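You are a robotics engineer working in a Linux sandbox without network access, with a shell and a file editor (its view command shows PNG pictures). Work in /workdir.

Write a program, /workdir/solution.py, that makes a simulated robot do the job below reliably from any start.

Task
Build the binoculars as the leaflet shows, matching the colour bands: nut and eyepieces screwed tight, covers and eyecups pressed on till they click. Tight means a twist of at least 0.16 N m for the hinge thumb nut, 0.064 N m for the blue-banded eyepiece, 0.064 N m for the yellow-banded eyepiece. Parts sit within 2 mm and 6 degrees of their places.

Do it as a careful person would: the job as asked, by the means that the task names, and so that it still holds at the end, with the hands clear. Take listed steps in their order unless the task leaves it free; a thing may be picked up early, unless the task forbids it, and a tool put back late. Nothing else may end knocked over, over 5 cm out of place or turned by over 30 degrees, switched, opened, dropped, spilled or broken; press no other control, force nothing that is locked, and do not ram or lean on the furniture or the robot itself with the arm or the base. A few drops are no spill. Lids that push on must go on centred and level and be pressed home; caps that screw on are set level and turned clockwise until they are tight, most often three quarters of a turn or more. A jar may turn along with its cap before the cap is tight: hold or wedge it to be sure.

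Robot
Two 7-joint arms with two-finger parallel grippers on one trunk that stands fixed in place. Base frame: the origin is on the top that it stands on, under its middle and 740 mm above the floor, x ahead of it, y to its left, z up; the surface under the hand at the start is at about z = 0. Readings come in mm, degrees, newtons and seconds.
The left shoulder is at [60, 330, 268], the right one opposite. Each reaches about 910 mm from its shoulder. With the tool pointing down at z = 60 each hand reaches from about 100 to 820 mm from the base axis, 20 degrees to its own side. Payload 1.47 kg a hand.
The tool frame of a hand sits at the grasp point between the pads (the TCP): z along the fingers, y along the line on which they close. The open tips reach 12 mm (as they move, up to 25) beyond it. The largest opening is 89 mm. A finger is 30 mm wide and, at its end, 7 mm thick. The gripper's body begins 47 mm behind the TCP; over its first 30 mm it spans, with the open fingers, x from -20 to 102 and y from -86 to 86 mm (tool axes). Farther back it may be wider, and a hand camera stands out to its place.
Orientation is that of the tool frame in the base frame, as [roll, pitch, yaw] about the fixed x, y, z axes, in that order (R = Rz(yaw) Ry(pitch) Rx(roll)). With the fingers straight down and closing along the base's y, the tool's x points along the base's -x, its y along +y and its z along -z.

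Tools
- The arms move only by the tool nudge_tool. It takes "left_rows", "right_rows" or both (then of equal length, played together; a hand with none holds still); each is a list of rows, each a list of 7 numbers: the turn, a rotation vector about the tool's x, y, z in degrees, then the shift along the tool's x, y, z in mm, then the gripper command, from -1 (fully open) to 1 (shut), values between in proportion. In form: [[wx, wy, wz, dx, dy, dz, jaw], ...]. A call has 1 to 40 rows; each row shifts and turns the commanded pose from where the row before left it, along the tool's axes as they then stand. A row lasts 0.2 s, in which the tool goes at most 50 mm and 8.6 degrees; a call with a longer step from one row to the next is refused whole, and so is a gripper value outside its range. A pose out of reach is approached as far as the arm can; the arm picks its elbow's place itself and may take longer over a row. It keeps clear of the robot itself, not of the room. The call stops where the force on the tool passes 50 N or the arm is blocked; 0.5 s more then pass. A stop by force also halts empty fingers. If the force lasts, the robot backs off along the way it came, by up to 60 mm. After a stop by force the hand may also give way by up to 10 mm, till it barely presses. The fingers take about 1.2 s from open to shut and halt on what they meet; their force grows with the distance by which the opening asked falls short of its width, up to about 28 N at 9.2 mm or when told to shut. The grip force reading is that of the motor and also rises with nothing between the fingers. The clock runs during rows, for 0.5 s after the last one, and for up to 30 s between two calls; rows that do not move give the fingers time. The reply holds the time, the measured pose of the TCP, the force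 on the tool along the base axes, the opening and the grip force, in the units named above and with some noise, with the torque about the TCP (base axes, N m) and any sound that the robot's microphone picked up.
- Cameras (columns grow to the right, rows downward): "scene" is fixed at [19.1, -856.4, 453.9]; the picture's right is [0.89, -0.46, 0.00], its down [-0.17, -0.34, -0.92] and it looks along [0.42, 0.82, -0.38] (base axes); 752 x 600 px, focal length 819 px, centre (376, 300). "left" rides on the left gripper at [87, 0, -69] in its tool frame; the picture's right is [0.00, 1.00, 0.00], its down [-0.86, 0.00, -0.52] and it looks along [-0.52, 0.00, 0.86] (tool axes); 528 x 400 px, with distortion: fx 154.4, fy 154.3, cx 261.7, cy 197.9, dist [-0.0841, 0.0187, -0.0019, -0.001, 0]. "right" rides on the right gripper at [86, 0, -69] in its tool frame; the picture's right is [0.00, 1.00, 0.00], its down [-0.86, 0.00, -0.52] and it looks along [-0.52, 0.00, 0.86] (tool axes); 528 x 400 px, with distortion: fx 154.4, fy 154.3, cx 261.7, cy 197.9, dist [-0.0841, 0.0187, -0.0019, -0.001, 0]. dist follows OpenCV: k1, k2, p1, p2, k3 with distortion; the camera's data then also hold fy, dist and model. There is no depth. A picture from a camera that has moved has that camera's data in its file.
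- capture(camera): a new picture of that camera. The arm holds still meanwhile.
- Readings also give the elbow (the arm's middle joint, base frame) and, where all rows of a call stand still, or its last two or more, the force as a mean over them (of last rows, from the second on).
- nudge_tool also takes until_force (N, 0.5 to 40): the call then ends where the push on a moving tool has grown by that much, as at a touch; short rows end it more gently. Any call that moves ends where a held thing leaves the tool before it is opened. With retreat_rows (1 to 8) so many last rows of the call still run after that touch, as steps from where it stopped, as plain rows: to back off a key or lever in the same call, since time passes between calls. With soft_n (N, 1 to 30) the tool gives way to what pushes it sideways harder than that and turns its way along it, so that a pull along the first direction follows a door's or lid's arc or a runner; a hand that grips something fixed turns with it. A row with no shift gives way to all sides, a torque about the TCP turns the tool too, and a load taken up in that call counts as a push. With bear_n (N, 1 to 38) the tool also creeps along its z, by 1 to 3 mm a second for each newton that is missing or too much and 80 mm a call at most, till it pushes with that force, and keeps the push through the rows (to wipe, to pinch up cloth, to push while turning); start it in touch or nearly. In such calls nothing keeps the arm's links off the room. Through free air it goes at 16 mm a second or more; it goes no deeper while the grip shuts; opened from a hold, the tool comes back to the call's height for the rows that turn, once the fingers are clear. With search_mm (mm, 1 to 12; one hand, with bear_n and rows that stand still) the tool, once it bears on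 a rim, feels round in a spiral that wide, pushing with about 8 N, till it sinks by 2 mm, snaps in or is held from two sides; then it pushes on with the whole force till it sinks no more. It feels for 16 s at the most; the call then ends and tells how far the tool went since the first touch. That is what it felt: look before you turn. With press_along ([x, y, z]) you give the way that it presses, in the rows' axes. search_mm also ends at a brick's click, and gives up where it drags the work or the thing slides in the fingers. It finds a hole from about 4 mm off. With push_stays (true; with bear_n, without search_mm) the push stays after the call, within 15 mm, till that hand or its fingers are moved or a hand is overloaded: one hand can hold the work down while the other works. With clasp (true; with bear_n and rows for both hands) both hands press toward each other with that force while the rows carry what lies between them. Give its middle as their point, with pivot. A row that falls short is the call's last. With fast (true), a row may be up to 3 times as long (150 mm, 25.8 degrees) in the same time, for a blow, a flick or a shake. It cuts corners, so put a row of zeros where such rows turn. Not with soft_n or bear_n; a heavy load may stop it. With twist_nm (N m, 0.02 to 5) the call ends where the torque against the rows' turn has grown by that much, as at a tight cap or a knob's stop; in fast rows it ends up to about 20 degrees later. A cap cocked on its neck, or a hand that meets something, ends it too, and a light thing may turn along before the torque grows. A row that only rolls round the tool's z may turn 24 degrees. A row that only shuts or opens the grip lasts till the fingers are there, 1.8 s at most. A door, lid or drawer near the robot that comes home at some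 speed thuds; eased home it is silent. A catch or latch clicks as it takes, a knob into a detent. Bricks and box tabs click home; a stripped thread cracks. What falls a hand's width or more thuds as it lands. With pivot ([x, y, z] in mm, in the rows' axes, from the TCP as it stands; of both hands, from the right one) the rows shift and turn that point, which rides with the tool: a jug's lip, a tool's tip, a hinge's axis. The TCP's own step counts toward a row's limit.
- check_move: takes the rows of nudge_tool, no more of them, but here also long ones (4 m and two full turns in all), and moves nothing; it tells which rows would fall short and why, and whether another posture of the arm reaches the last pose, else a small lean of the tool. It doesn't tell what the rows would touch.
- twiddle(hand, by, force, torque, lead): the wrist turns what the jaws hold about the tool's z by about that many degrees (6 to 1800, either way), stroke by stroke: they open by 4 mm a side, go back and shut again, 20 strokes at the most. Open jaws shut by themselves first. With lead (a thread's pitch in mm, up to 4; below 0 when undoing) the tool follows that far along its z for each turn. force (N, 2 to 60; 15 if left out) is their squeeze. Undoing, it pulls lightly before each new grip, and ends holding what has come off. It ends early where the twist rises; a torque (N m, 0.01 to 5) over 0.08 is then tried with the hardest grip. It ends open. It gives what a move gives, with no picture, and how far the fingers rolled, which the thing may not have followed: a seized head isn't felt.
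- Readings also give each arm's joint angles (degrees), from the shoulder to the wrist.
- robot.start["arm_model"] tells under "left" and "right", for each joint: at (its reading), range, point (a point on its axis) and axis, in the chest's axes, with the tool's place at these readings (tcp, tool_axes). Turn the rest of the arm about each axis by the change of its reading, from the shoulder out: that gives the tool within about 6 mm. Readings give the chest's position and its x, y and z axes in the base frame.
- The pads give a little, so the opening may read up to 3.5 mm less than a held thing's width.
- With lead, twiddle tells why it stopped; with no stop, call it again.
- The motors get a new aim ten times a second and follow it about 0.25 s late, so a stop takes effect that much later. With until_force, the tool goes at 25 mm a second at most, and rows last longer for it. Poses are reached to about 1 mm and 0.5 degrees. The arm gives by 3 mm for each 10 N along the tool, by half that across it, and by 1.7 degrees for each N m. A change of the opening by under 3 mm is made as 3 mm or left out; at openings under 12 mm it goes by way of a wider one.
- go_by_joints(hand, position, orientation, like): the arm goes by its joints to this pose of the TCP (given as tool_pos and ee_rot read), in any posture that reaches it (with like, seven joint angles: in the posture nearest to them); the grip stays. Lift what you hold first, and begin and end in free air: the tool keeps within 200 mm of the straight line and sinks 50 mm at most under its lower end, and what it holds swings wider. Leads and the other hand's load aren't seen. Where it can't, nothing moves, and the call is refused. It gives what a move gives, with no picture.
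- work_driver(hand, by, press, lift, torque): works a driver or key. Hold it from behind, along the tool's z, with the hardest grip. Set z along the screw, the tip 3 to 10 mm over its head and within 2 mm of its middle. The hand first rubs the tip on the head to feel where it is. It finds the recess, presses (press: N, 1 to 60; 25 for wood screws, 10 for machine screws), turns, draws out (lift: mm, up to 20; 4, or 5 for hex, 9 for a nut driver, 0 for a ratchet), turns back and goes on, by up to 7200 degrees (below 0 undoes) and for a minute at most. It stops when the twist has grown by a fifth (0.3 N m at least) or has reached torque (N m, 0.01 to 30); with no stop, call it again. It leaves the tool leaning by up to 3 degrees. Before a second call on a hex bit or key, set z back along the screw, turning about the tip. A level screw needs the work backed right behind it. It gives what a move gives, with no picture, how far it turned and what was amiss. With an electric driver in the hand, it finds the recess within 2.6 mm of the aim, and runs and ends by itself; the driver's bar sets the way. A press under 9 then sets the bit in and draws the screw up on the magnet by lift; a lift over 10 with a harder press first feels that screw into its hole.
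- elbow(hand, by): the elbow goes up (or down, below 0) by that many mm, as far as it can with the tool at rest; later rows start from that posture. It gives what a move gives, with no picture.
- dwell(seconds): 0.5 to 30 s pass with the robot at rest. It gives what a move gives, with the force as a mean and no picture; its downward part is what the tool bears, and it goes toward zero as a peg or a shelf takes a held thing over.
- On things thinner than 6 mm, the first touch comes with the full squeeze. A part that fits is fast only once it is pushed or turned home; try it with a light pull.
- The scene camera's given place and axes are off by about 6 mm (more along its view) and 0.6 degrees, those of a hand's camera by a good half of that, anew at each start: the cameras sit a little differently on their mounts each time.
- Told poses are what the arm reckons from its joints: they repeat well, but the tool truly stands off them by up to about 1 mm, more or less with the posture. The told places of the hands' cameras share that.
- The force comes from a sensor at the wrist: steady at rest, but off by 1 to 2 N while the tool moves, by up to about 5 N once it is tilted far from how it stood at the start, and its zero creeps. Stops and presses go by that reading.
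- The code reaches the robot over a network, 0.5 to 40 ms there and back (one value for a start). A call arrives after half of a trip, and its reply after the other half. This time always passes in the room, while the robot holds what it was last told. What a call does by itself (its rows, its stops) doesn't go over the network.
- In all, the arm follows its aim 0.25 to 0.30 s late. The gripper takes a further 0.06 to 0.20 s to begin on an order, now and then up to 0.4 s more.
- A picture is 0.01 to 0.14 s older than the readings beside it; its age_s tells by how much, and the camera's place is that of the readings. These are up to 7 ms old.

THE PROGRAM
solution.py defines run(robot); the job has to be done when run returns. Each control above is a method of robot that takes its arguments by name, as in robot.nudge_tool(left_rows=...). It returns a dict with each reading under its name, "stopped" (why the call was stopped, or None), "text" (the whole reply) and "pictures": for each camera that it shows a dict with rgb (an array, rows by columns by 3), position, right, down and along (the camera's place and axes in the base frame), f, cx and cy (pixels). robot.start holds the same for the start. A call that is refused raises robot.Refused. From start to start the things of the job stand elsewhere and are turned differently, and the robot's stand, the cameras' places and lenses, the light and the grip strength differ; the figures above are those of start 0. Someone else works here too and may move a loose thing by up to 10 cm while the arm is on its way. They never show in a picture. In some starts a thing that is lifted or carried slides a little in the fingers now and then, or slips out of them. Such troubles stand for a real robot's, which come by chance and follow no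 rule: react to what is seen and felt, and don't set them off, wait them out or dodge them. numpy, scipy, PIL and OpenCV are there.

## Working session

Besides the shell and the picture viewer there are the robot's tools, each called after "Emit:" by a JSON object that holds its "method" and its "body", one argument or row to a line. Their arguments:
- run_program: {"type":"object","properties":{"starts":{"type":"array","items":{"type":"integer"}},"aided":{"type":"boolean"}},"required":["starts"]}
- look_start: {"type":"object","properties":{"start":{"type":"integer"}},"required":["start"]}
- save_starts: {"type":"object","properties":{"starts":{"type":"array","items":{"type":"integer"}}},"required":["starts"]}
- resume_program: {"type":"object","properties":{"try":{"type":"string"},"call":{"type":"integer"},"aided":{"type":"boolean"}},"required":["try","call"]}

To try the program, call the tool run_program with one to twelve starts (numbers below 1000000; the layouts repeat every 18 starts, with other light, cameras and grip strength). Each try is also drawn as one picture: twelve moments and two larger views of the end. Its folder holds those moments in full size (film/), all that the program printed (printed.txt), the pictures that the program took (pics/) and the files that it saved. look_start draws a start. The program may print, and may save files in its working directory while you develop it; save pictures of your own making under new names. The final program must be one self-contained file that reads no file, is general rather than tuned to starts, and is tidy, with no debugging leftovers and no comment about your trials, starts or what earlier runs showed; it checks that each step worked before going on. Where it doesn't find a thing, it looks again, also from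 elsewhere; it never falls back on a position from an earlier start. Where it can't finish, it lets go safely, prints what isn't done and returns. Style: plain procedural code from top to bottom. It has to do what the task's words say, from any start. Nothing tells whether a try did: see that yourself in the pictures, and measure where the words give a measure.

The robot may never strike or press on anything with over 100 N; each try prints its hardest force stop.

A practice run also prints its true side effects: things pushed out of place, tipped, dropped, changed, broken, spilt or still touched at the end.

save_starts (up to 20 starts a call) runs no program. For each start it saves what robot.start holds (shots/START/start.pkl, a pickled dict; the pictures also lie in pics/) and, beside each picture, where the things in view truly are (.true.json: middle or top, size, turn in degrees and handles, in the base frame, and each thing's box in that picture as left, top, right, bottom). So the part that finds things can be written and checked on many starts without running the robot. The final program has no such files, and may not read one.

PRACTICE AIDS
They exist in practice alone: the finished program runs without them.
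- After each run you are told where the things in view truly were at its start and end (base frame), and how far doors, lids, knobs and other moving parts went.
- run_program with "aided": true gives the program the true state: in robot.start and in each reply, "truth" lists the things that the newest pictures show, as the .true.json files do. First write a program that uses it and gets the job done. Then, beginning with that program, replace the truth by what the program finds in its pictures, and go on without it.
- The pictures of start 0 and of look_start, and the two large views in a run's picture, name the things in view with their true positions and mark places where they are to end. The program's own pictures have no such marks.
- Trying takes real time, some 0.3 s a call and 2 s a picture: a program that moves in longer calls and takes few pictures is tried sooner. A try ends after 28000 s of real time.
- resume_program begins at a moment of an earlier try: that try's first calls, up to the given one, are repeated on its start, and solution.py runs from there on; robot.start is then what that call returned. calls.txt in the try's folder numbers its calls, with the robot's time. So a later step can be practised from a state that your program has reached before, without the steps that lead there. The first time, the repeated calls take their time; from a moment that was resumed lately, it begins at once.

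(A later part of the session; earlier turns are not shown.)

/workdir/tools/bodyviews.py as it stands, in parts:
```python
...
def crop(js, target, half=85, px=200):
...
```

Emit:
{"method": "run_program", "body": {
  "starts": [570,571,572,573,574,575,576,577,578,579,580,581],
  "aided": false
}}

```text
start 570: the program ran to its end; ended at 1664 s after 890 calls; force stops 0; side effects: none; picture: runs/055_start570/film.png
truly, at the start (base frame, mm): hinge collar middle [467.0, 139.0, 7.0], turned 158.0 degrees; red hinge ring middle [447.0, -157.0, 5.0], turned 110.0 degrees; mounted prism middle [309.0, 291.0, 10.0], turned 89.0 degrees; bare prism middle [189.0, 261.0, 10.0], turned 160.0 degrees; dioptre ring middle [192.0, 162.0, 5.0], turned 144.0 degrees; mounted prism middle [121.0, 68.0, 10.0], turned 84.0 degrees; bare prism middle [372.0, -55.0, 10.0], turned -77.0 degrees; dioptre ring middle [114.0, -59.0, 5.0], turned -81.0 degrees; hinge thumb nut middle [398.0, 82.0, 7.0], turned -118.0 degrees; blue-banded prism cover middle [341.0, 478.0, 29.0], turned 103.0 degrees; blue-banded eyepiece middle [487.0, 489.0, 12.0], turned 157.0 degrees; rubber eyecup middle [462.0, 264.0, 9.0], turned -2.0 degrees; yellow-banded prism cover middle [180.0, -201.0, 29.0], turned -1.0 degrees; yellow-banded eyepiece middle [501.0, -77.0, 12.0], turned 105.0 degrees; rubber eyecup middle [299.0, -90.0, 9.0], turned 150.0 degrees; binocular leaflet middle [629.0, 182.0, 133.0], turned -86.0 degrees
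truly, at the end (base frame, mm): red hinge ring middle [317.0, 150.0, 91.0], turned -179.0 degrees; dioptre ring middle [306.0, 186.0, 134.0], turned 159.0 degrees; dioptre ring middle [306.0, 115.0, 134.0], turned -143.0 degrees; hinge thumb nut middle [317.0, 150.0, 103.0], turned -7.0 degrees; blue-banded prism cover middle [317.0, 196.0, 94.0], turned -90.0 degrees; blue-banded eyepiece middle [306.0, 186.0, 127.0], turned 172.0 degrees; rubber eyecup middle [306.0, 114.0, 149.0], turned -134.0 degrees; yellow-banded prism cover middle [317.0, 104.0, 94.0], turned -90.0 degrees; yellow-banded eyepiece middle [306.0, 114.0, 127.0], turned 159.0 degrees; rubber eyecup middle [306.0, 186.0, 149.0], turned -43.0 degrees; binocular body middle [317.0, 150.0, 57.0], turned -90.0 degrees; binocular leaflet middle [629.0, 182.0, 133.0], turned -86.0 degrees
The yellow cover got out of the fingers.
The yellow eyepiece got out of the fingers.
The binoculars are built.

start 571: the program ran to its end; ended at 1420 s after 745 calls; force stops 0; side effects: none; picture: runs/055_start571/film.png
truly, at the start (base frame, mm): hinge collar middle [505.0, 243.0, 7.0], turned -115.0 degrees; red hinge ring middle [473.0, 197.0, 5.0], turned 173.0 degrees; mounted prism middle [368.0, 176.0, 10.0], turned 95.0 degrees; bare prism middle [203.0, 162.0, 10.0], turned -153.0 degrees; dioptre ring middle [286.0, 171.0, 5.0], turned -118.0 degrees; mounted prism middle [219.0, 59.0, 10.0], turned -4.0 degrees; bare prism middle [383.0, -175.0, 10.0], turned -79.0 degrees; dioptre ring middle [240.0, -48.0, 5.0], turned -43.0 degrees; hinge thumb nut middle [214.0, -133.0, 7.0], turned 114.0 degrees; blue-banded prism cover middle [432.0, 82.0, 29.0], turned 64.0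 degrees; blue-banded eyepiece middle [581.0, 265.0, 12.0], turned -9.0 degrees; rubber eyecup middle [258.0, 370.0, 9.0], turned 155.0 degrees; yellow-banded prism cover middle [461.0, -235.0, 29.0], turned -2.0 degrees; yellow-banded eyepiece middle [454.0, -52.0, 12.0], turned 96.0 degrees; rubber eyecup middle [94.0, -123.0, 9.0], turned 28.0 degrees; binocular body middle [316.0, 50.0, 57.0], turned -90.0 degrees
truly, at the end (base frame, mm): red hinge ring middle [317.0, 50.0, 91.0], turned 51.0 degrees; dioptre ring middle [305.0, 14.0, 134.0], turned 160.0 degrees; dioptre ring middle [305.0, 85.0, 134.0], turned 61.0 degrees; hinge thumb nut middle [316.0, 50.0, 103.0], turned -154.0 degrees; blue-banded prism cover middle [316.0, 96.0, 94.0], turned -90.0 degrees; blue-banded eyepiece middle [305.0, 86.0, 128.0], turned 177.0 degrees; rubber eyecup middle [305.0, 14.0, 149.0], turned -81.0 degrees; yellow-banded prism cover middle [316.0, 4.0, 94.0], turned -90.0 degrees; yellow-banded eyepiece middle [305.0, 14.0, 128.0], turned 178.0 degrees; rubber eyecup middle [305.0, 86.0, 149.0], turned 90.0 degrees; binocular body middle [316.0, 50.0, 57.0], turned -90.0 degrees; binocular leaflet middle [646.0, 16.0, 133.0], turned -91.0 degrees
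The binoculars are built.

start 572: the program ran to its end; ended at 1703 s after 885 calls; force stops 0; side effects: none; picture: runs/055_start572/film.png
truly, at the start (base frame, mm): hinge collar middle [391.0, 148.0, 7.0], turned -24.0 degrees; red hinge ring middle [403.0, -181.0, 5.0], turned 150.0 degrees; mounted prism middle [301.0, 224.0, 10.0], turned -94.0 degrees; bare prism middle [344.0, 329.0, 10.0], turned 34.0 degrees; dioptre ring middle [196.0, 56.0, 5.0], turned 152.0 degrees; mounted prism middle [391.0, 39.0, 10.0], turned 173.0 degrees; bare prism middle [374.0, 98.0, 10.0], turned -82.0 degrees; dioptre ring middle [534.0, -214.0, 5.0], turned 179.0 degrees; hinge thumb nut middle [467.0, -96.0, 7.0], turned 168.0 degrees; blue-banded prism cover middle [256.0, 411.0, 29.0], turned -49.0 degrees; blue-banded eyepiece middle [460.0, 235.0, 12.0], turned 75.0 degrees; rubber eyecup middle [149.0, 168.0, 9.0], turned -43.0 degrees; yellow-banded prism cover middle [206.0, -36.0, 29.0], turned -51.0 degrees; yellow-banded eyepiece middle [385.0, -67.0, 12.0], turned 147.0 degrees; rubber eyecup middle [455.0, 125.0, 9.0], turned 51.0 degrees; binocular leaflet middle [620.0, 35.0, 133.0], turned -87.0 degrees
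truly, at the end (base frame, mm): red hinge ring middle [316.0, 50.0, 91.0], turned 162.0 degrees; dioptre ring middle [305.0, 86.0, 134.0], turned 167.0 degrees; dioptre ring middle [305.0, 14.0, 134.0], turned 178.0 degrees; hinge thumb nut middle [316.0, 50.0, 103.0], turned -143.0 degrees; blue-banded prism cover middle [316.0, 96.0, 94.0], turned -90.0 degrees; blue-banded eyepiece middle [305.0, 86.0, 128.0], turned 46.0 degrees; rubber eyecup middle [305.0, 86.0, 149.0], turned -14.0 degrees; yellow-banded prism cover middle [316.0, 4.0, 94.0], turned -90.0 degrees; yellow-banded eyepiece middle [305.0, 14.0, 128.0], turned 160.0 degrees; rubber eyecup middle [305.0, 14.0, 149.0], turned 166.0 degrees; binocular body middle [316.0, 50.0, 57.0], turned -90.0 degrees; binocular leaflet middle [620.0, 35.0, 133.0], turned -87.0 degrees
The eyecup wasn't where it had been seen.
The binoculars are built.

start 573: the program ran to its end; ended at 1524 s after 771 calls; force stops 0; side effects: none; picture: runs/055_start573/film.png
truly, at the start (base frame, mm): hinge collar middle [240.0, 219.0, 7.0], turned -105.0 degrees; red hinge ring middle [120.0, 154.0, 5.0], turned 21.0 degrees; mounted prism middle [190.0, 62.0, 10.0], turned -37.0 degrees; bare prism middle [339.0, 93.0, 10.0], turned 34.0 degrees; dioptre ring middle [115.0, 254.0, 5.0], turned -51.0 degrees; mounted prism middle [103.0, -8.0, 10.0], turned -49.0 degrees; bare prism middle [298.0, -111.0, 10.0], turned 10.0 degrees; dioptre ring middle [379.0, -179.0, 5.0], turned 86.0 degrees; hinge thumb nut middle [163.0, -70.0, 7.0], turned 126.0 degrees; blue-banded prism cover middle [334.0, 382.0, 29.0], turned -68.0 degrees; blue-banded eyepiece middle [179.0, -14.0, 12.0], turned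 -36.0 degrees; rubber eyecup middle [343.0, 186.0, 9.0], turned 142.0 degrees; yellow-banded prism cover middle [376.0, -26.0, 29.0], turned 37.0 degrees; yellow-banded eyepiece middle [309.0, -175.0, 12.0], turned -31.0 degrees; rubber eyecup middle [410.0, 86.0, 9.0], turned -149.0 degrees; binocular leaflet middle [577.0, 111.0, 133.0], turned -84.0 degrees
truly, at the end (base frame, mm): red hinge ring middle [266.0, 49.0, 91.0], turned 102.0 degrees; dioptre ring middle [255.0, 13.0, 134.0], turned 9.0 degrees; dioptre ring middle [254.0, 85.0, 134.0], turned 71.0 degrees; hinge thumb nut middle [266.0, 49.0, 103.0], turned 159.0 degrees; blue-banded prism cover middle [266.0, 95.0, 94.0], turned -90.0 degrees; blue-banded eyepiece middle [255.0, 85.0, 128.0], turned -52.0 degrees; rubber eyecup middle [255.0, 13.0, 149.0], turned 139.0 degrees; yellow-banded prism cover middle [266.0, 3.0, 94.0], turned -90.0 degrees; yellow-banded eyepiece middle [255.0, 13.0, 127.0], turned 161.0 degrees; rubber eyecup middle [255.0, 85.0, 149.0], turned 14.0 degrees; binocular body middle [266.0, 49.0, 57.0], turned -90.0 degrees; binocular leaflet middle [577.0, 111.0, 133.0], turned -84.0 degrees
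The red ring couldn't be taken.
The binoculars are built.

start 574: the program ran to its end; ended at 1552 s after 811 calls; force stops 0; side effects: none; picture: runs/055_start574/film.png
truly, at the start (base frame, mm): hinge collar middle [171.0, 252.0, 7.0], turned 169.0 degrees; red hinge ring middle [326.0, 270.0, 5.0], turned 132.0 degrees; mounted prism middle [409.0, 55.0, 10.0], turned -140.0 degrees; bare prism middle [240.0, 230.0, 10.0], turned -2.0 degrees; dioptre ring middle [143.0, 44.0, 5.0], turned -125.0 degrees; mounted prism middle [309.0, -119.0, 10.0], turned 3.0 degrees; bare prism middle [365.0, 123.0, 10.0], turned -148.0 degrees; dioptre ring middle [263.0, -17.0, 5.0], turned 121.0 degrees; hinge thumb nut middle [96.0, -114.0, 7.0], turned -95.0 degrees; blue-banded prism cover middle [99.0, 209.0, 29.0], turned 176.0 degrees; blue-banded eyepiece middle [185.0, 367.0, 12.0], turned -61.0 degrees; rubber eyecup middle [379.0, 339.0, 9.0], turned -52.0 degrees; yellow-banded prism cover middle [202.0, -279.0, 29.0], turned 78.0 degrees; yellow-banded eyepiece middle [368.0, -1.0, 12.0], turned 169.0 degrees; rubber eyecup middle [401.0, -162.0, 9.0], turned 106.0 degrees; binocular leaflet middle [585.0, 97.0, 133.0], turned -94.0 degrees
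truly, at the end (base frame, mm): red hinge ring middle [267.0, 100.0, 91.0], turned 69.0 degrees; dioptre ring middle [255.0, 136.0, 134.0], turned -125.0 degrees; dioptre ring middle [255.0, 64.0, 134.0], turned 122.0 degrees; hinge thumb nut middle [266.0, 100.0, 103.0], turned -19.0 degrees; blue-banded prism cover middle [266.0, 146.0, 94.0], turned -90.0 degrees; blue-banded eyepiece middle [255.0, 137.0, 127.0], turned -178.0 degrees; rubber eyecup middle [255.0, 65.0, 149.0], turned -7.0 degrees; yellow-banded prism cover middle [266.0, 54.0, 94.0], turned -90.0 degrees; yellow-banded eyepiece middle [255.0, 65.0, 128.0], turned 167.0 degrees; rubber eyecup middle [255.0, 137.0, 149.0], turned 104.0 degrees; binocular body middle [266.0, 100.0, 57.0], turned -90.0 degrees; binocular leaflet middle [585.0, 97.0, 133.0], turned -94.0 degrees
The dioptre ring couldn't be taken.
The binoculars are built.

start 575: the program ran to its end; ended at 1597 s after 838 calls; force stops 0; side effects: none; picture: runs/055_start575/film.png
truly, at the start (base frame, mm): hinge collar middle [260.0, -54.0, 7.0], turned -160.0 degrees; red hinge ring middle [349.0, 187.0, 5.0], turned 149.0 degrees; mounted prism middle [173.0, -13.0, 10.0], turned -12.0 degrees; bare prism middle [412.0, 164.0, 10.0], turned 62.0 degrees; dioptre ring middle [425.0, -50.0, 5.0], turned 116.0 degrees; mounted prism middle [279.0, -117.0, 10.0], turned 161.0 degrees; bare prism middle [446.0, -195.0, 10.0], turned 106.0 degrees; dioptre ring middle [464.0, -312.0, 5.0], turned 124.0 degrees; hinge thumb nut middle [472.0, 22.0, 7.0], turned -45.0 degrees; blue-banded prism cover middle [553.0, 347.0, 29.0], turned -129.0 degrees; blue-banded eyepiece middle [248.0, 210.0,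 12.0], turned 147.0 degrees; rubber eyecup middle [403.0, 397.0, 9.0], turned -133.0 degrees; yellow-banded prism cover middle [315.0, -331.0, 29.0], turned -90.0 degrees; yellow-banded eyepiece middle [200.0, 65.0, 12.0], turned -41.0 degrees; rubber eyecup middle [414.0, 91.0, 9.0], turned -52.0 degrees; binocular body middle [316.0, 50.0, 57.0], turned -90.0 degrees
truly, at the end (base frame, mm): red hinge ring middle [315.0, 50.0, 91.0], turned 148.0 degrees; dioptre ring middle [305.0, 14.0, 134.0], turned -4.0 degrees; dioptre ring middle [305.0, 86.0, 134.0], turned -161.0 degrees; hinge thumb nut middle [316.0, 50.0, 103.0], turned -26.0 degrees; blue-banded prism cover middle [316.0, 96.0, 94.0], turned -90.0 degrees; blue-banded eyepiece middle [305.0, 86.0, 128.0], turned 21.0 degrees; rubber eyecup middle [305.0, 86.0, 149.0], turned 124.0 degrees; yellow-banded prism cover middle [316.0, 4.0, 94.0], turned -90.0 degrees; yellow-banded eyepiece middle [305.0, 14.0, 128.0], turned -91.0 degrees; rubber eyecup middle [305.0, 14.0, 149.0], turned -8.0 degrees; binocular body middle [316.0, 50.0, 57.0], turned -90.0 degrees; binocular leaflet middle [637.0, -12.0, 133.0], turned -94.0 degrees
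The blue eyepiece got out of the fingers.
The blue eyepiece had to be set down again.
The blue eyepiece had to be set down again.
The binoculars are built.

start 576: the program ran to its end; ended at 1417 s after 718 calls; force stops 0; side effects: none; picture: runs/055_start576/film.png
truly, at the start (base frame, mm): hinge collar middle [411.0, 176.0, 7.0], turned 132.0 degrees; red hinge ring middle [388.0, -234.0, 5.0], turned -170.0 degrees; mounted prism middle [215.0, 195.0, 10.0], turned -47.0 degrees; bare prism middle [334.0, 180.0, 10.0], turned -53.0 degrees; dioptre ring middle [255.0, 339.0, 5.0], turned 156.0 degrees; mounted prism middle [393.0, -154.0, 10.0], turned 120.0 degrees; bare prism middle [404.0, -423.0, 10.0], turned -170.0 degrees; dioptre ring middle [410.0, -327.0, 5.0], turned -97.0 degrees; hinge thumb nut middle [112.0, -84.0, 7.0], turned -93.0 degrees; blue-banded prism cover middle [407.0, 16.0, 29.0], turned -116.0 degrees; blue-banded eyepiece middle [334.0, -171.0, 12.0], turned 135.0 degrees; rubber eyecup middle [108.0, 204.0, 9.0], turned -23.0 degrees; yellow-banded prism cover middle [276.0, -363.0, 29.0], turned 39.0 degrees; yellow-banded eyepiece middle [182.0, -222.0, 12.0], turned -157.0 degrees; rubber eyecup middle [429.0, -89.0, 9.0], turned 156.0 degrees; binocular body middle [316.0, -50.0, 57.0], turned -90.0 degrees
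truly, at the end (base frame, mm): hinge collar middle [317.0, -50.0, 79.0], turned 42.0 degrees; red hinge ring middle [317.0, -50.0, 91.0], turned 159.0 degrees; mounted prism middle [316.0, -14.0, 73.0], turned 0.0 degrees; bare prism middle [326.0, -96.0, 93.0], turned -90.0 degrees; dioptre ring middle [306.0, -86.0, 134.0], turned 36.0 degrees; mounted prism middle [316.0, -86.0, 73.0], turned 0.0 degrees; bare prism middle [326.0, -4.0, 93.0], turned 90.0 degrees; dioptre ring middle [306.0, -14.0, 134.0], turned -8.0 degrees; hinge thumb nut middle [316.0, -50.0, 103.0], turned -53.0 degrees; blue-banded prism cover middle [317.0, -4.0, 94.0], turned -90.0 degrees; blue-banded eyepiece middle [306.0, -14.0, 127.0], turned -42.0 degrees; rubber eyecup middle [305.0, -86.0, 149.0], turned -104.0 degrees; yellow-banded prism cover middle [316.0, -96.0, 94.0], turned -90.0 degrees; yellow-banded eyepiece middle [305.0, -86.0, 127.0], turned 78.0 degrees; rubber eyecup middle [306.0, -14.0, 148.0], turned -75.0 degrees; binocular body middle [317.0, -50.0, 57.0], turned -90.0 degrees
The binoculars are built.

start 577: the program ran to its end; ended at 1612 s after 823 calls; force stops 0; side effects: none; picture: runs/055_start577/film.png
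truly, at the start (base frame, mm): hinge collar middle [411.0, 106.0, 7.0], turned -173.0 degrees; red hinge ring middle [243.0, -137.0, 5.0], turned -106.0 degrees; mounted prism middle [230.0, 337.0, 10.0], turned 45.0 degrees; bare prism middle [339.0, 224.0, 10.0], turned 158.0 degrees; dioptre ring middle [451.0, 231.0, 5.0], turned 139.0 degrees; mounted prism middle [170.0, 33.0, 10.0], turned -142.0 degrees; bare prism middle [488.0, -194.0, 10.0], turned -122.0 degrees; dioptre ring middle [182.0, -310.0, 5.0], turned 130.0 degrees; hinge thumb nut middle [297.0, -175.0, 7.0], turned 153.0 degrees; blue-banded prism cover middle [449.0, 393.0, 29.0], turned 72.0 degrees; blue-banded eyepiece middle [232.0, 123.0, 12.0], turned 79.0 degrees; rubber eyecup middle [405.0, -119.0, 9.0], turned -32.0 degrees; yellow-banded prism cover middle [365.0, -356.0, 29.0], turned 43.0 degrees; yellow-banded eyepiece middle [174.0, -132.0, 12.0], turned -62.0 degrees; rubber eyecup middle [397.0, -37.0, 9.0], turned 160.0 degrees; binocular leaflet middle [601.0, 58.0, 133.0], turned -90.0 degrees
truly, at the end (base frame, mm): red hinge ring middle [316.0, 1.0, 91.0], turned -32.0 degrees; dioptre ring middle [306.0, 37.0, 134.0], turned -162.0 degrees; dioptre ring middle [306.0, -36.0, 134.0], turned -5.0 degrees; hinge thumb nut middle [317.0, 0.0, 103.0], turned -133.0 degrees; blue-banded prism cover middle [317.0, 46.0, 94.0], turned -90.0 degrees; blue-banded eyepiece middle [306.0, 36.0, 127.0], turned -88.0 degrees; rubber eyecup middle [306.0, 36.0, 149.0], turned 44.0 degrees; yellow-banded prism cover middle [316.0, -46.0, 94.0], turned -90.0 degrees; yellow-banded eyepiece middle [305.0, -36.0, 127.0], turned -98.0 degrees; rubber eyecup middle [305.0, -36.0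, 149.0], turned 75.0 degrees; binocular body middle [317.0, 0.0, 57.0], turned -90.0 degrees; binocular leaflet middle [601.0, 58.0, 133.0], turned -90.0 degrees
The dioptre ring couldn't be taken.
The binoculars are built.

start 578: the program ran to its end; ended at 1817 s after 930 calls; force stops 0; side effects: none; picture: runs/055_start578/film.png
truly, at the start (base frame, mm): hinge collar middle [499.0, 238.0, 7.0], turned 168.0 degrees; red hinge ring middle [434.0, -379.0, 5.0], turned -117.0 degrees; mounted prism middle [333.0, 194.0, 10.0], turned 56.0 degrees; bare prism middle [237.0, -65.0, 10.0], turned -145.0 degrees; dioptre ring middle [305.0, 93.0, 5.0], turned 4.0 degrees; mounted prism middle [217.0, -2.0, 10.0], turned -24.0 degrees; bare prism middle [453.0, -58.0, 10.0], turned -60.0 degrees; dioptre ring middle [308.0, -206.0, 5.0], turned 115.0 degrees; hinge thumb nut middle [374.0, -193.0, 7.0], turned -8.0 degrees; blue-banded prism cover middle [405.0, 63.0, 29.0], turned -146.0 degrees; blue-banded eyepiece middle [352.0, 285.0, 12.0], turned 83.0 degrees; rubber eyecup middle [200.0, 180.0, 9.0], turned -149.0 degrees; yellow-banded prism cover middle [223.0, -202.0, 29.0], turned -123.0 degrees; yellow-banded eyepiece middle [415.0, -149.0, 12.0], turned -6.0 degrees; rubber eyecup middle [265.0, -417.0, 9.0], turned -82.0 degrees; binocular body middle [316.0, -50.0, 57.0], turned -90.0 degrees
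truly, at the end (base frame, mm): hinge collar middle [316.0, -50.0, 79.0], turned 80.0 degrees; red hinge ring middle [316.0, -50.0, 91.0], turned -130.0 degrees; dioptre ring middle [305.0, -86.0, 134.0], turned 54.0 degrees; dioptre ring middle [305.0, -14.0, 134.0], turned 70.0 degrees; hinge thumb nut middle [316.0, -50.0, 103.0], turned 125.0 degrees; blue-banded prism cover middle [316.0, -4.0, 94.0], turned -90.0 degrees; blue-banded eyepiece middle [305.0, -14.0, 128.0], turned 156.0 degrees; rubber eyecup middle [305.0, -14.0, 149.0], turned -135.0 degrees; yellow-banded prism cover middle [316.0, -96.0, 94.0], turned -90.0 degrees; yellow-banded eyepiece middle [305.0, -86.0, 127.0], turned 144.0 degrees; rubber eyecup middle [305.0, -86.0, 149.0], turned -75.0 degrees; binocular body middle [316.0, -50.0, 57.0], turned -90.0 degrees; binocular leaflet middle [608.0, -139.0, 133.0], turned -85.0 degrees
The mounted prism couldn't be taken.
The eyecup got out of the fingers.
The binoculars are built.

start 579: the program ran to its end; ended at 1597 s after 809 calls; force stops 0; side effects: none; picture: runs/055_start579/film.png
truly, at the start (base frame, mm): hinge collar middle [278.0, 322.0, 7.0], turned -72.0 degrees; red hinge ring middle [255.0, -103.0, 5.0], turned -45.0 degrees; mounted prism middle [306.0, 200.0, 10.0], turned 52.0 degrees; bare prism middle [243.0, -25.0, 10.0], turned -73.0 degrees; dioptre ring middle [417.0, 47.0, 5.0], turned 89.0 degrees; mounted prism middle [411.0, -132.0, 10.0], turned -16.0 degrees; bare prism middle [369.0, 175.0, 10.0], turned -105.0 degrees; dioptre ring middle [313.0, -75.0, 5.0], turned 164.0 degrees; hinge thumb nut middle [444.0, 196.0, 7.0], turned -5.0 degrees; blue-banded prism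 cover middle [440.0, 297.0, 29.0], turned 29.0 degrees; blue-banded eyepiece middle [174.0, 345.0, 12.0], turned -127.0 degrees; rubber eyecup middle [332.0, 294.0, 9.0], turned 22.0 degrees; yellow-banded prism cover middle [317.0, -307.0, 29.0], turned -47.0 degrees; yellow-banded eyepiece middle [176.0, 20.0, 12.0], turned -174.0 degrees; rubber eyecup middle [420.0, -239.0, 9.0], turned -68.0 degrees; binocular body middle [316.0, 50.0, 57.0], turned -90.0 degrees
truly, at the end (base frame, mm): red hinge ring middle [316.0, 50.0, 91.0], turned -166.0 degrees; dioptre ring middle [305.0, 86.0, 134.0], turned -46.0 degrees; dioptre ring middle [305.0, 14.0, 134.0], turned -12.0 degrees; hinge thumb nut middle [316.0, 50.0, 103.0], turned 44.0 degrees; blue-banded prism cover middle [316.0, 96.0, 94.0], turned -89.0 degrees; blue-banded eyepiece middle [305.0, 86.0, 128.0], turned 180.0 degrees; rubber eyecup middle [305.0, 14.0, 149.0], turned 81.0 degrees; yellow-banded prism cover middle [316.0, 4.0, 94.0], turned -90.0 degrees; yellow-banded eyepiece middle [305.0, 14.0, 128.0], turned 170.0 degrees; rubber eyecup middle [305.0, 86.0, 149.0], turned -129.0 degrees; binocular body middle [316.0, 50.0, 57.0], turned -90.0 degrees; binocular leaflet middle [636.0, -14.0, 133.0], turned -94.0 degrees
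The dioptre ring couldn't be taken.
The binoculars are built.

start 580: the program ran to its end; ended at 1868 s after 978 calls; force stops 1, the hardest at 58 N; side effects: none; picture: runs/055_start580/film.png
truly, at the start (base frame, mm): hinge collar middle [217.0, -200.0, 7.0], turned 4.0 degrees; red hinge ring middle [405.0, -108.0, 5.0], turned -47.0 degrees; mounted prism middle [463.0, -37.0, 10.0], turned 5.0 degrees; bare prism middle [234.0, 309.0, 10.0], turned 17.0 degrees; dioptre ring middle [161.0, 273.0, 5.0], turned -77.0 degrees; mounted prism middle [149.0, -93.0, 10.0], turned -170.0 degrees; bare prism middle [503.0, -353.0, 10.0], turned 169.0 degrees; dioptre ring middle [238.0, -11.0, 5.0], turned 16.0 degrees; hinge thumb nut middle [234.0, -271.0, 7.0], turned -14.0 degrees; blue-banded prism cover middle [125.0, 93.0, 29.0], turned -156.0 degrees; blue-banded eyepiece middle [386.0, -187.0, 12.0], turned 15.0 degrees; rubber eyecup middle [224.0, 97.0, 9.0], turned 158.0 degrees; yellow-banded prism cover middle [412.0, -277.0, 29.0], turned 27.0 degrees; yellow-banded eyepiece middle [359.0, 121.0, 12.0], turned 90.0 degrees; rubber eyecup middle [327.0, -230.0, 9.0], turned -19.0 degrees; binocular leaflet middle [614.0, -25.0, 133.0], turned -94.0 degrees
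truly, at the end (base frame, mm): red hinge ring middle [317.0, -49.0, 91.0], turned -125.0 degrees; dioptre ring middle [305.0, -14.0, 134.0], turned -17.0 degrees; dioptre ring middle [306.0, -86.0, 134.0], turned 104.0 degrees; hinge thumb nut middle [317.0, -50.0, 103.0], turned -76.0 degrees; blue-banded prism cover middle [316.0, -4.0, 94.0], turned -89.0 degrees; blue-banded eyepiece middle [305.0, -14.0, 128.0], turned -86.0 degrees; rubber eyecup middle [305.0, -14.0, 149.0], turned -157.0 degrees; yellow-banded prism cover middle [317.0, -96.0, 94.0], turned -90.0 degrees; yellow-banded eyepiece middle [306.0, -86.0, 127.0], turned -67.0 degrees; rubber eyecup middle [306.0, -86.0, 149.0], turned -128.0 degrees; binocular body middle [317.0, -50.0, 57.0], turned -90.0 degrees; binocular leaflet middle [614.0, -25.0, 133.0], turned -94.0 degrees
The mounted prism had to be set down again.
The bare prism had to be set down again.
The binoculars are built.

start 581: the program ran to its end; ended at 1465 s after 780 calls; force stops 0; side effects: none; picture: runs/055_start581/film.png
truly, at the start (base frame, mm): hinge collar middle [463.0, -106.0, 7.0], turned 105.0 degrees; red hinge ring middle [375.0, -472.0, 5.0], turned -104.0 degrees; mounted prism middle [523.0, 178.0, 10.0], turned -175.0 degrees; bare prism middle [461.0, -32.0, 10.0], turned 21.0 degrees; dioptre ring middle [408.0, 86.0, 5.0], turned -161.0 degrees; mounted prism middle [280.0, -288.0, 10.0], turned -170.0 degrees; bare prism middle [218.0, -143.0, 10.0], turned -13.0 degrees; dioptre ring middle [320.0, -418.0, 5.0], turned -72.0 degrees; hinge thumb nut middle [478.0, -191.0, 7.0], turned 28.0 degrees; blue-banded prism cover middle [299.0, 189.0, 29.0], turned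 -14.0 degrees; blue-banded eyepiece middle [407.0, -160.0, 12.0], turned -32.0 degrees; rubber eyecup middle [225.0, 23.0, 9.0], turned -92.0 degrees; yellow-banded prism cover middle [231.0, -428.0, 29.0], turned -141.0 degrees; yellow-banded eyepiece middle [454.0, 23.0, 12.0], turned 100.0 degrees; rubber eyecup middle [387.0, -363.0, 9.0], turned 30.0 degrees; binocular body middle [316.0, -100.0, 57.0], turned -90.0 degrees
truly, at the end (base frame, mm): red hinge ring middle [316.0, -100.0, 91.0], turned -19.0 degrees; dioptre ring middle [306.0, -64.0, 134.0], turned 64.0 degrees; dioptre ring middle [305.0, -136.0, 134.0], turned 152.0 degrees; hinge thumb nut middle [316.0, -100.0, 103.0], turned 63.0 degrees; blue-banded prism cover middle [316.0, -54.0, 94.0], turned -89.0 degrees; blue-banded eyepiece middle [305.0, -64.0, 128.0], turned 94.0 degrees; rubber eyecup middle [305.0, -64.0, 149.0], turned -93.0 degrees; yellow-banded prism cover middle [316.0, -146.0, 94.0], turned -90.0 degrees; yellow-banded eyepiece middle [305.0, -136.0, 128.0], turned 152.0 degrees; rubber eyecup middle [305.0, -136.0, 149.0], turned 31.0 degrees; binocular body middle [316.0, -100.0, 57.0], turned -90.0 degrees; binocular leaflet middle [616.0, -149.0, 133.0], turned -91.0 degrees
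The binoculars are built.
```

View /workdir/runs/055_start580/film.png

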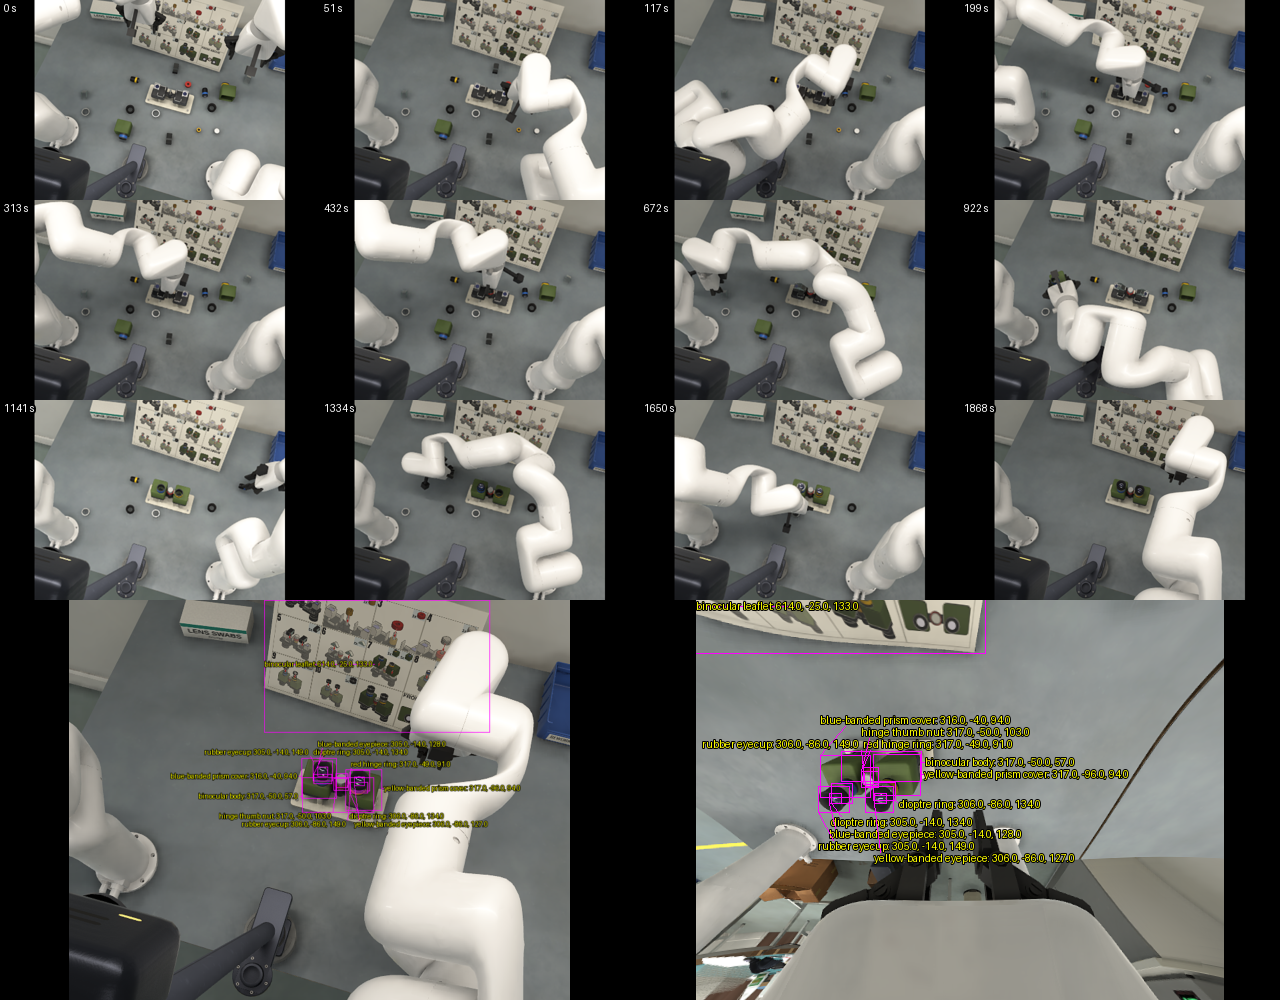

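```bash
cd /workdir && cmp solution.py solution_055_final.py && cmp solution.py runs/055_start580/solution.py && echo same; ls runs/055_start580 runs/055_start580/film; head -3 runs/055_start580/calls.txt | cut -c1-300; grep -n -i "force stop\|passed\|58" runs/055_start580/calls.txt | grep -v "^[0-9]*:[ 0-9]*58" | head -10 | cut -c1-250; for s in 570 571 572 573 574 575 576 577 578 579 580 581; do echo $s $(grep -c -i thud runs/055_start$s/calls.txt) $(grep -c -i snap runs/055_start$s/calls.txt) $(grep -c -i "pop" runs/055_start$s/calls.txt); done
```

```text
same
runs/055_start580:
calls.txt
film
film.png
pics
printed.txt
solution.py

runs/055_start580/film:
00_0s.png
01_51s.png
02_117s.png
03_199s.png
04_313s.png
05_432s.png
06_672s.png
07_922s.png
08_1141s.png
09_1334s.png
10_1650s.png
11_1868s.png
1 0.1 s check_move
2 7.3 s nudge_tool
3 10.6 s go_by_joints
570 0 0 0
571 0 0 0
572 0 0 0
573 0 0 0
574 0 0 0
575 0 0 0
576 0 0 0
577 0 0 0
578 0 0 0
579 0 0 0
580 0 0 0
581 0 0 0
```

```bash
cd /workdir && python3 - <<'E'
from PIL import Image
import glob
ims=[]
for f in ('runs/055_start580/film/07_922s.png',):
    im=Image.open(f); print(im.size); w,h=im.size
    im.crop((int(w*.40),int(h*.36),int(w*.68),int(h*.60))).resize((1050,720),Image.LANCZOS).save('/workdir/crop_580_prisms.png')
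E
awk '{$1="";$2="";$3="";print}' runs/055_start580/calls.txt | sed -E 's/[0-9.]+/N/g' | sort | uniq -c | sort -rn | head -12 | cut -c1-200; cat runs/055_start580/printed.txt
```

```text
(640, 400)
    777    nudge_tool
     96    check_move
     75    capture
     30    go_by_joints
The mounted prism had to be set down again.
The bare prism had to be set down again.
The binoculars are built.
```

View /workdir/crop_580_prisms.png

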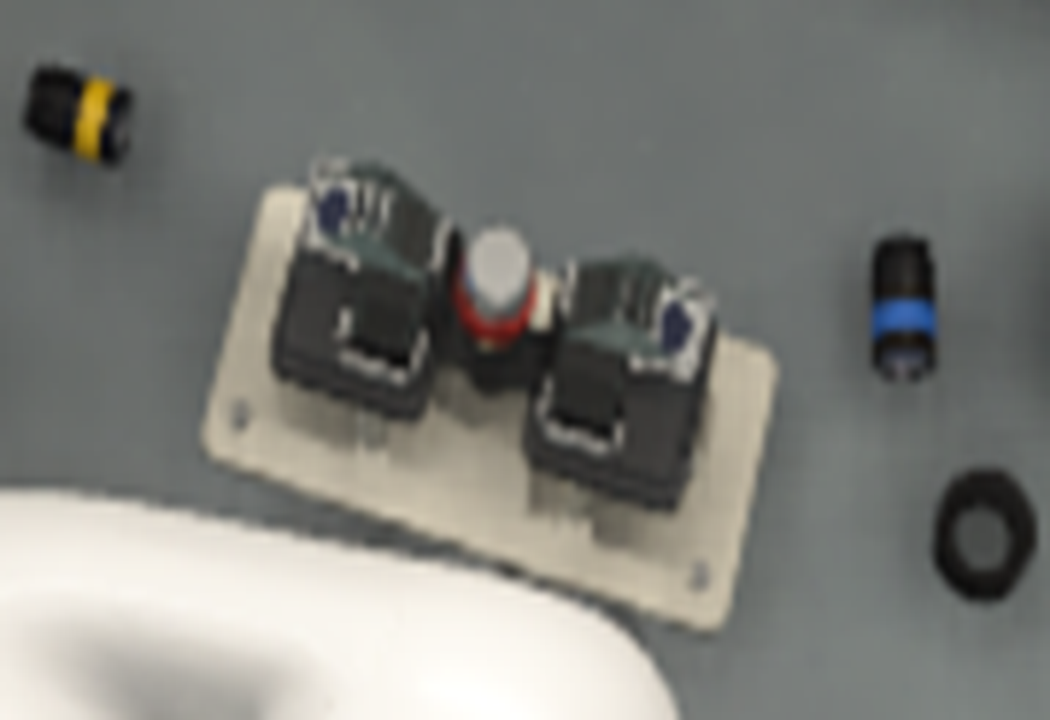

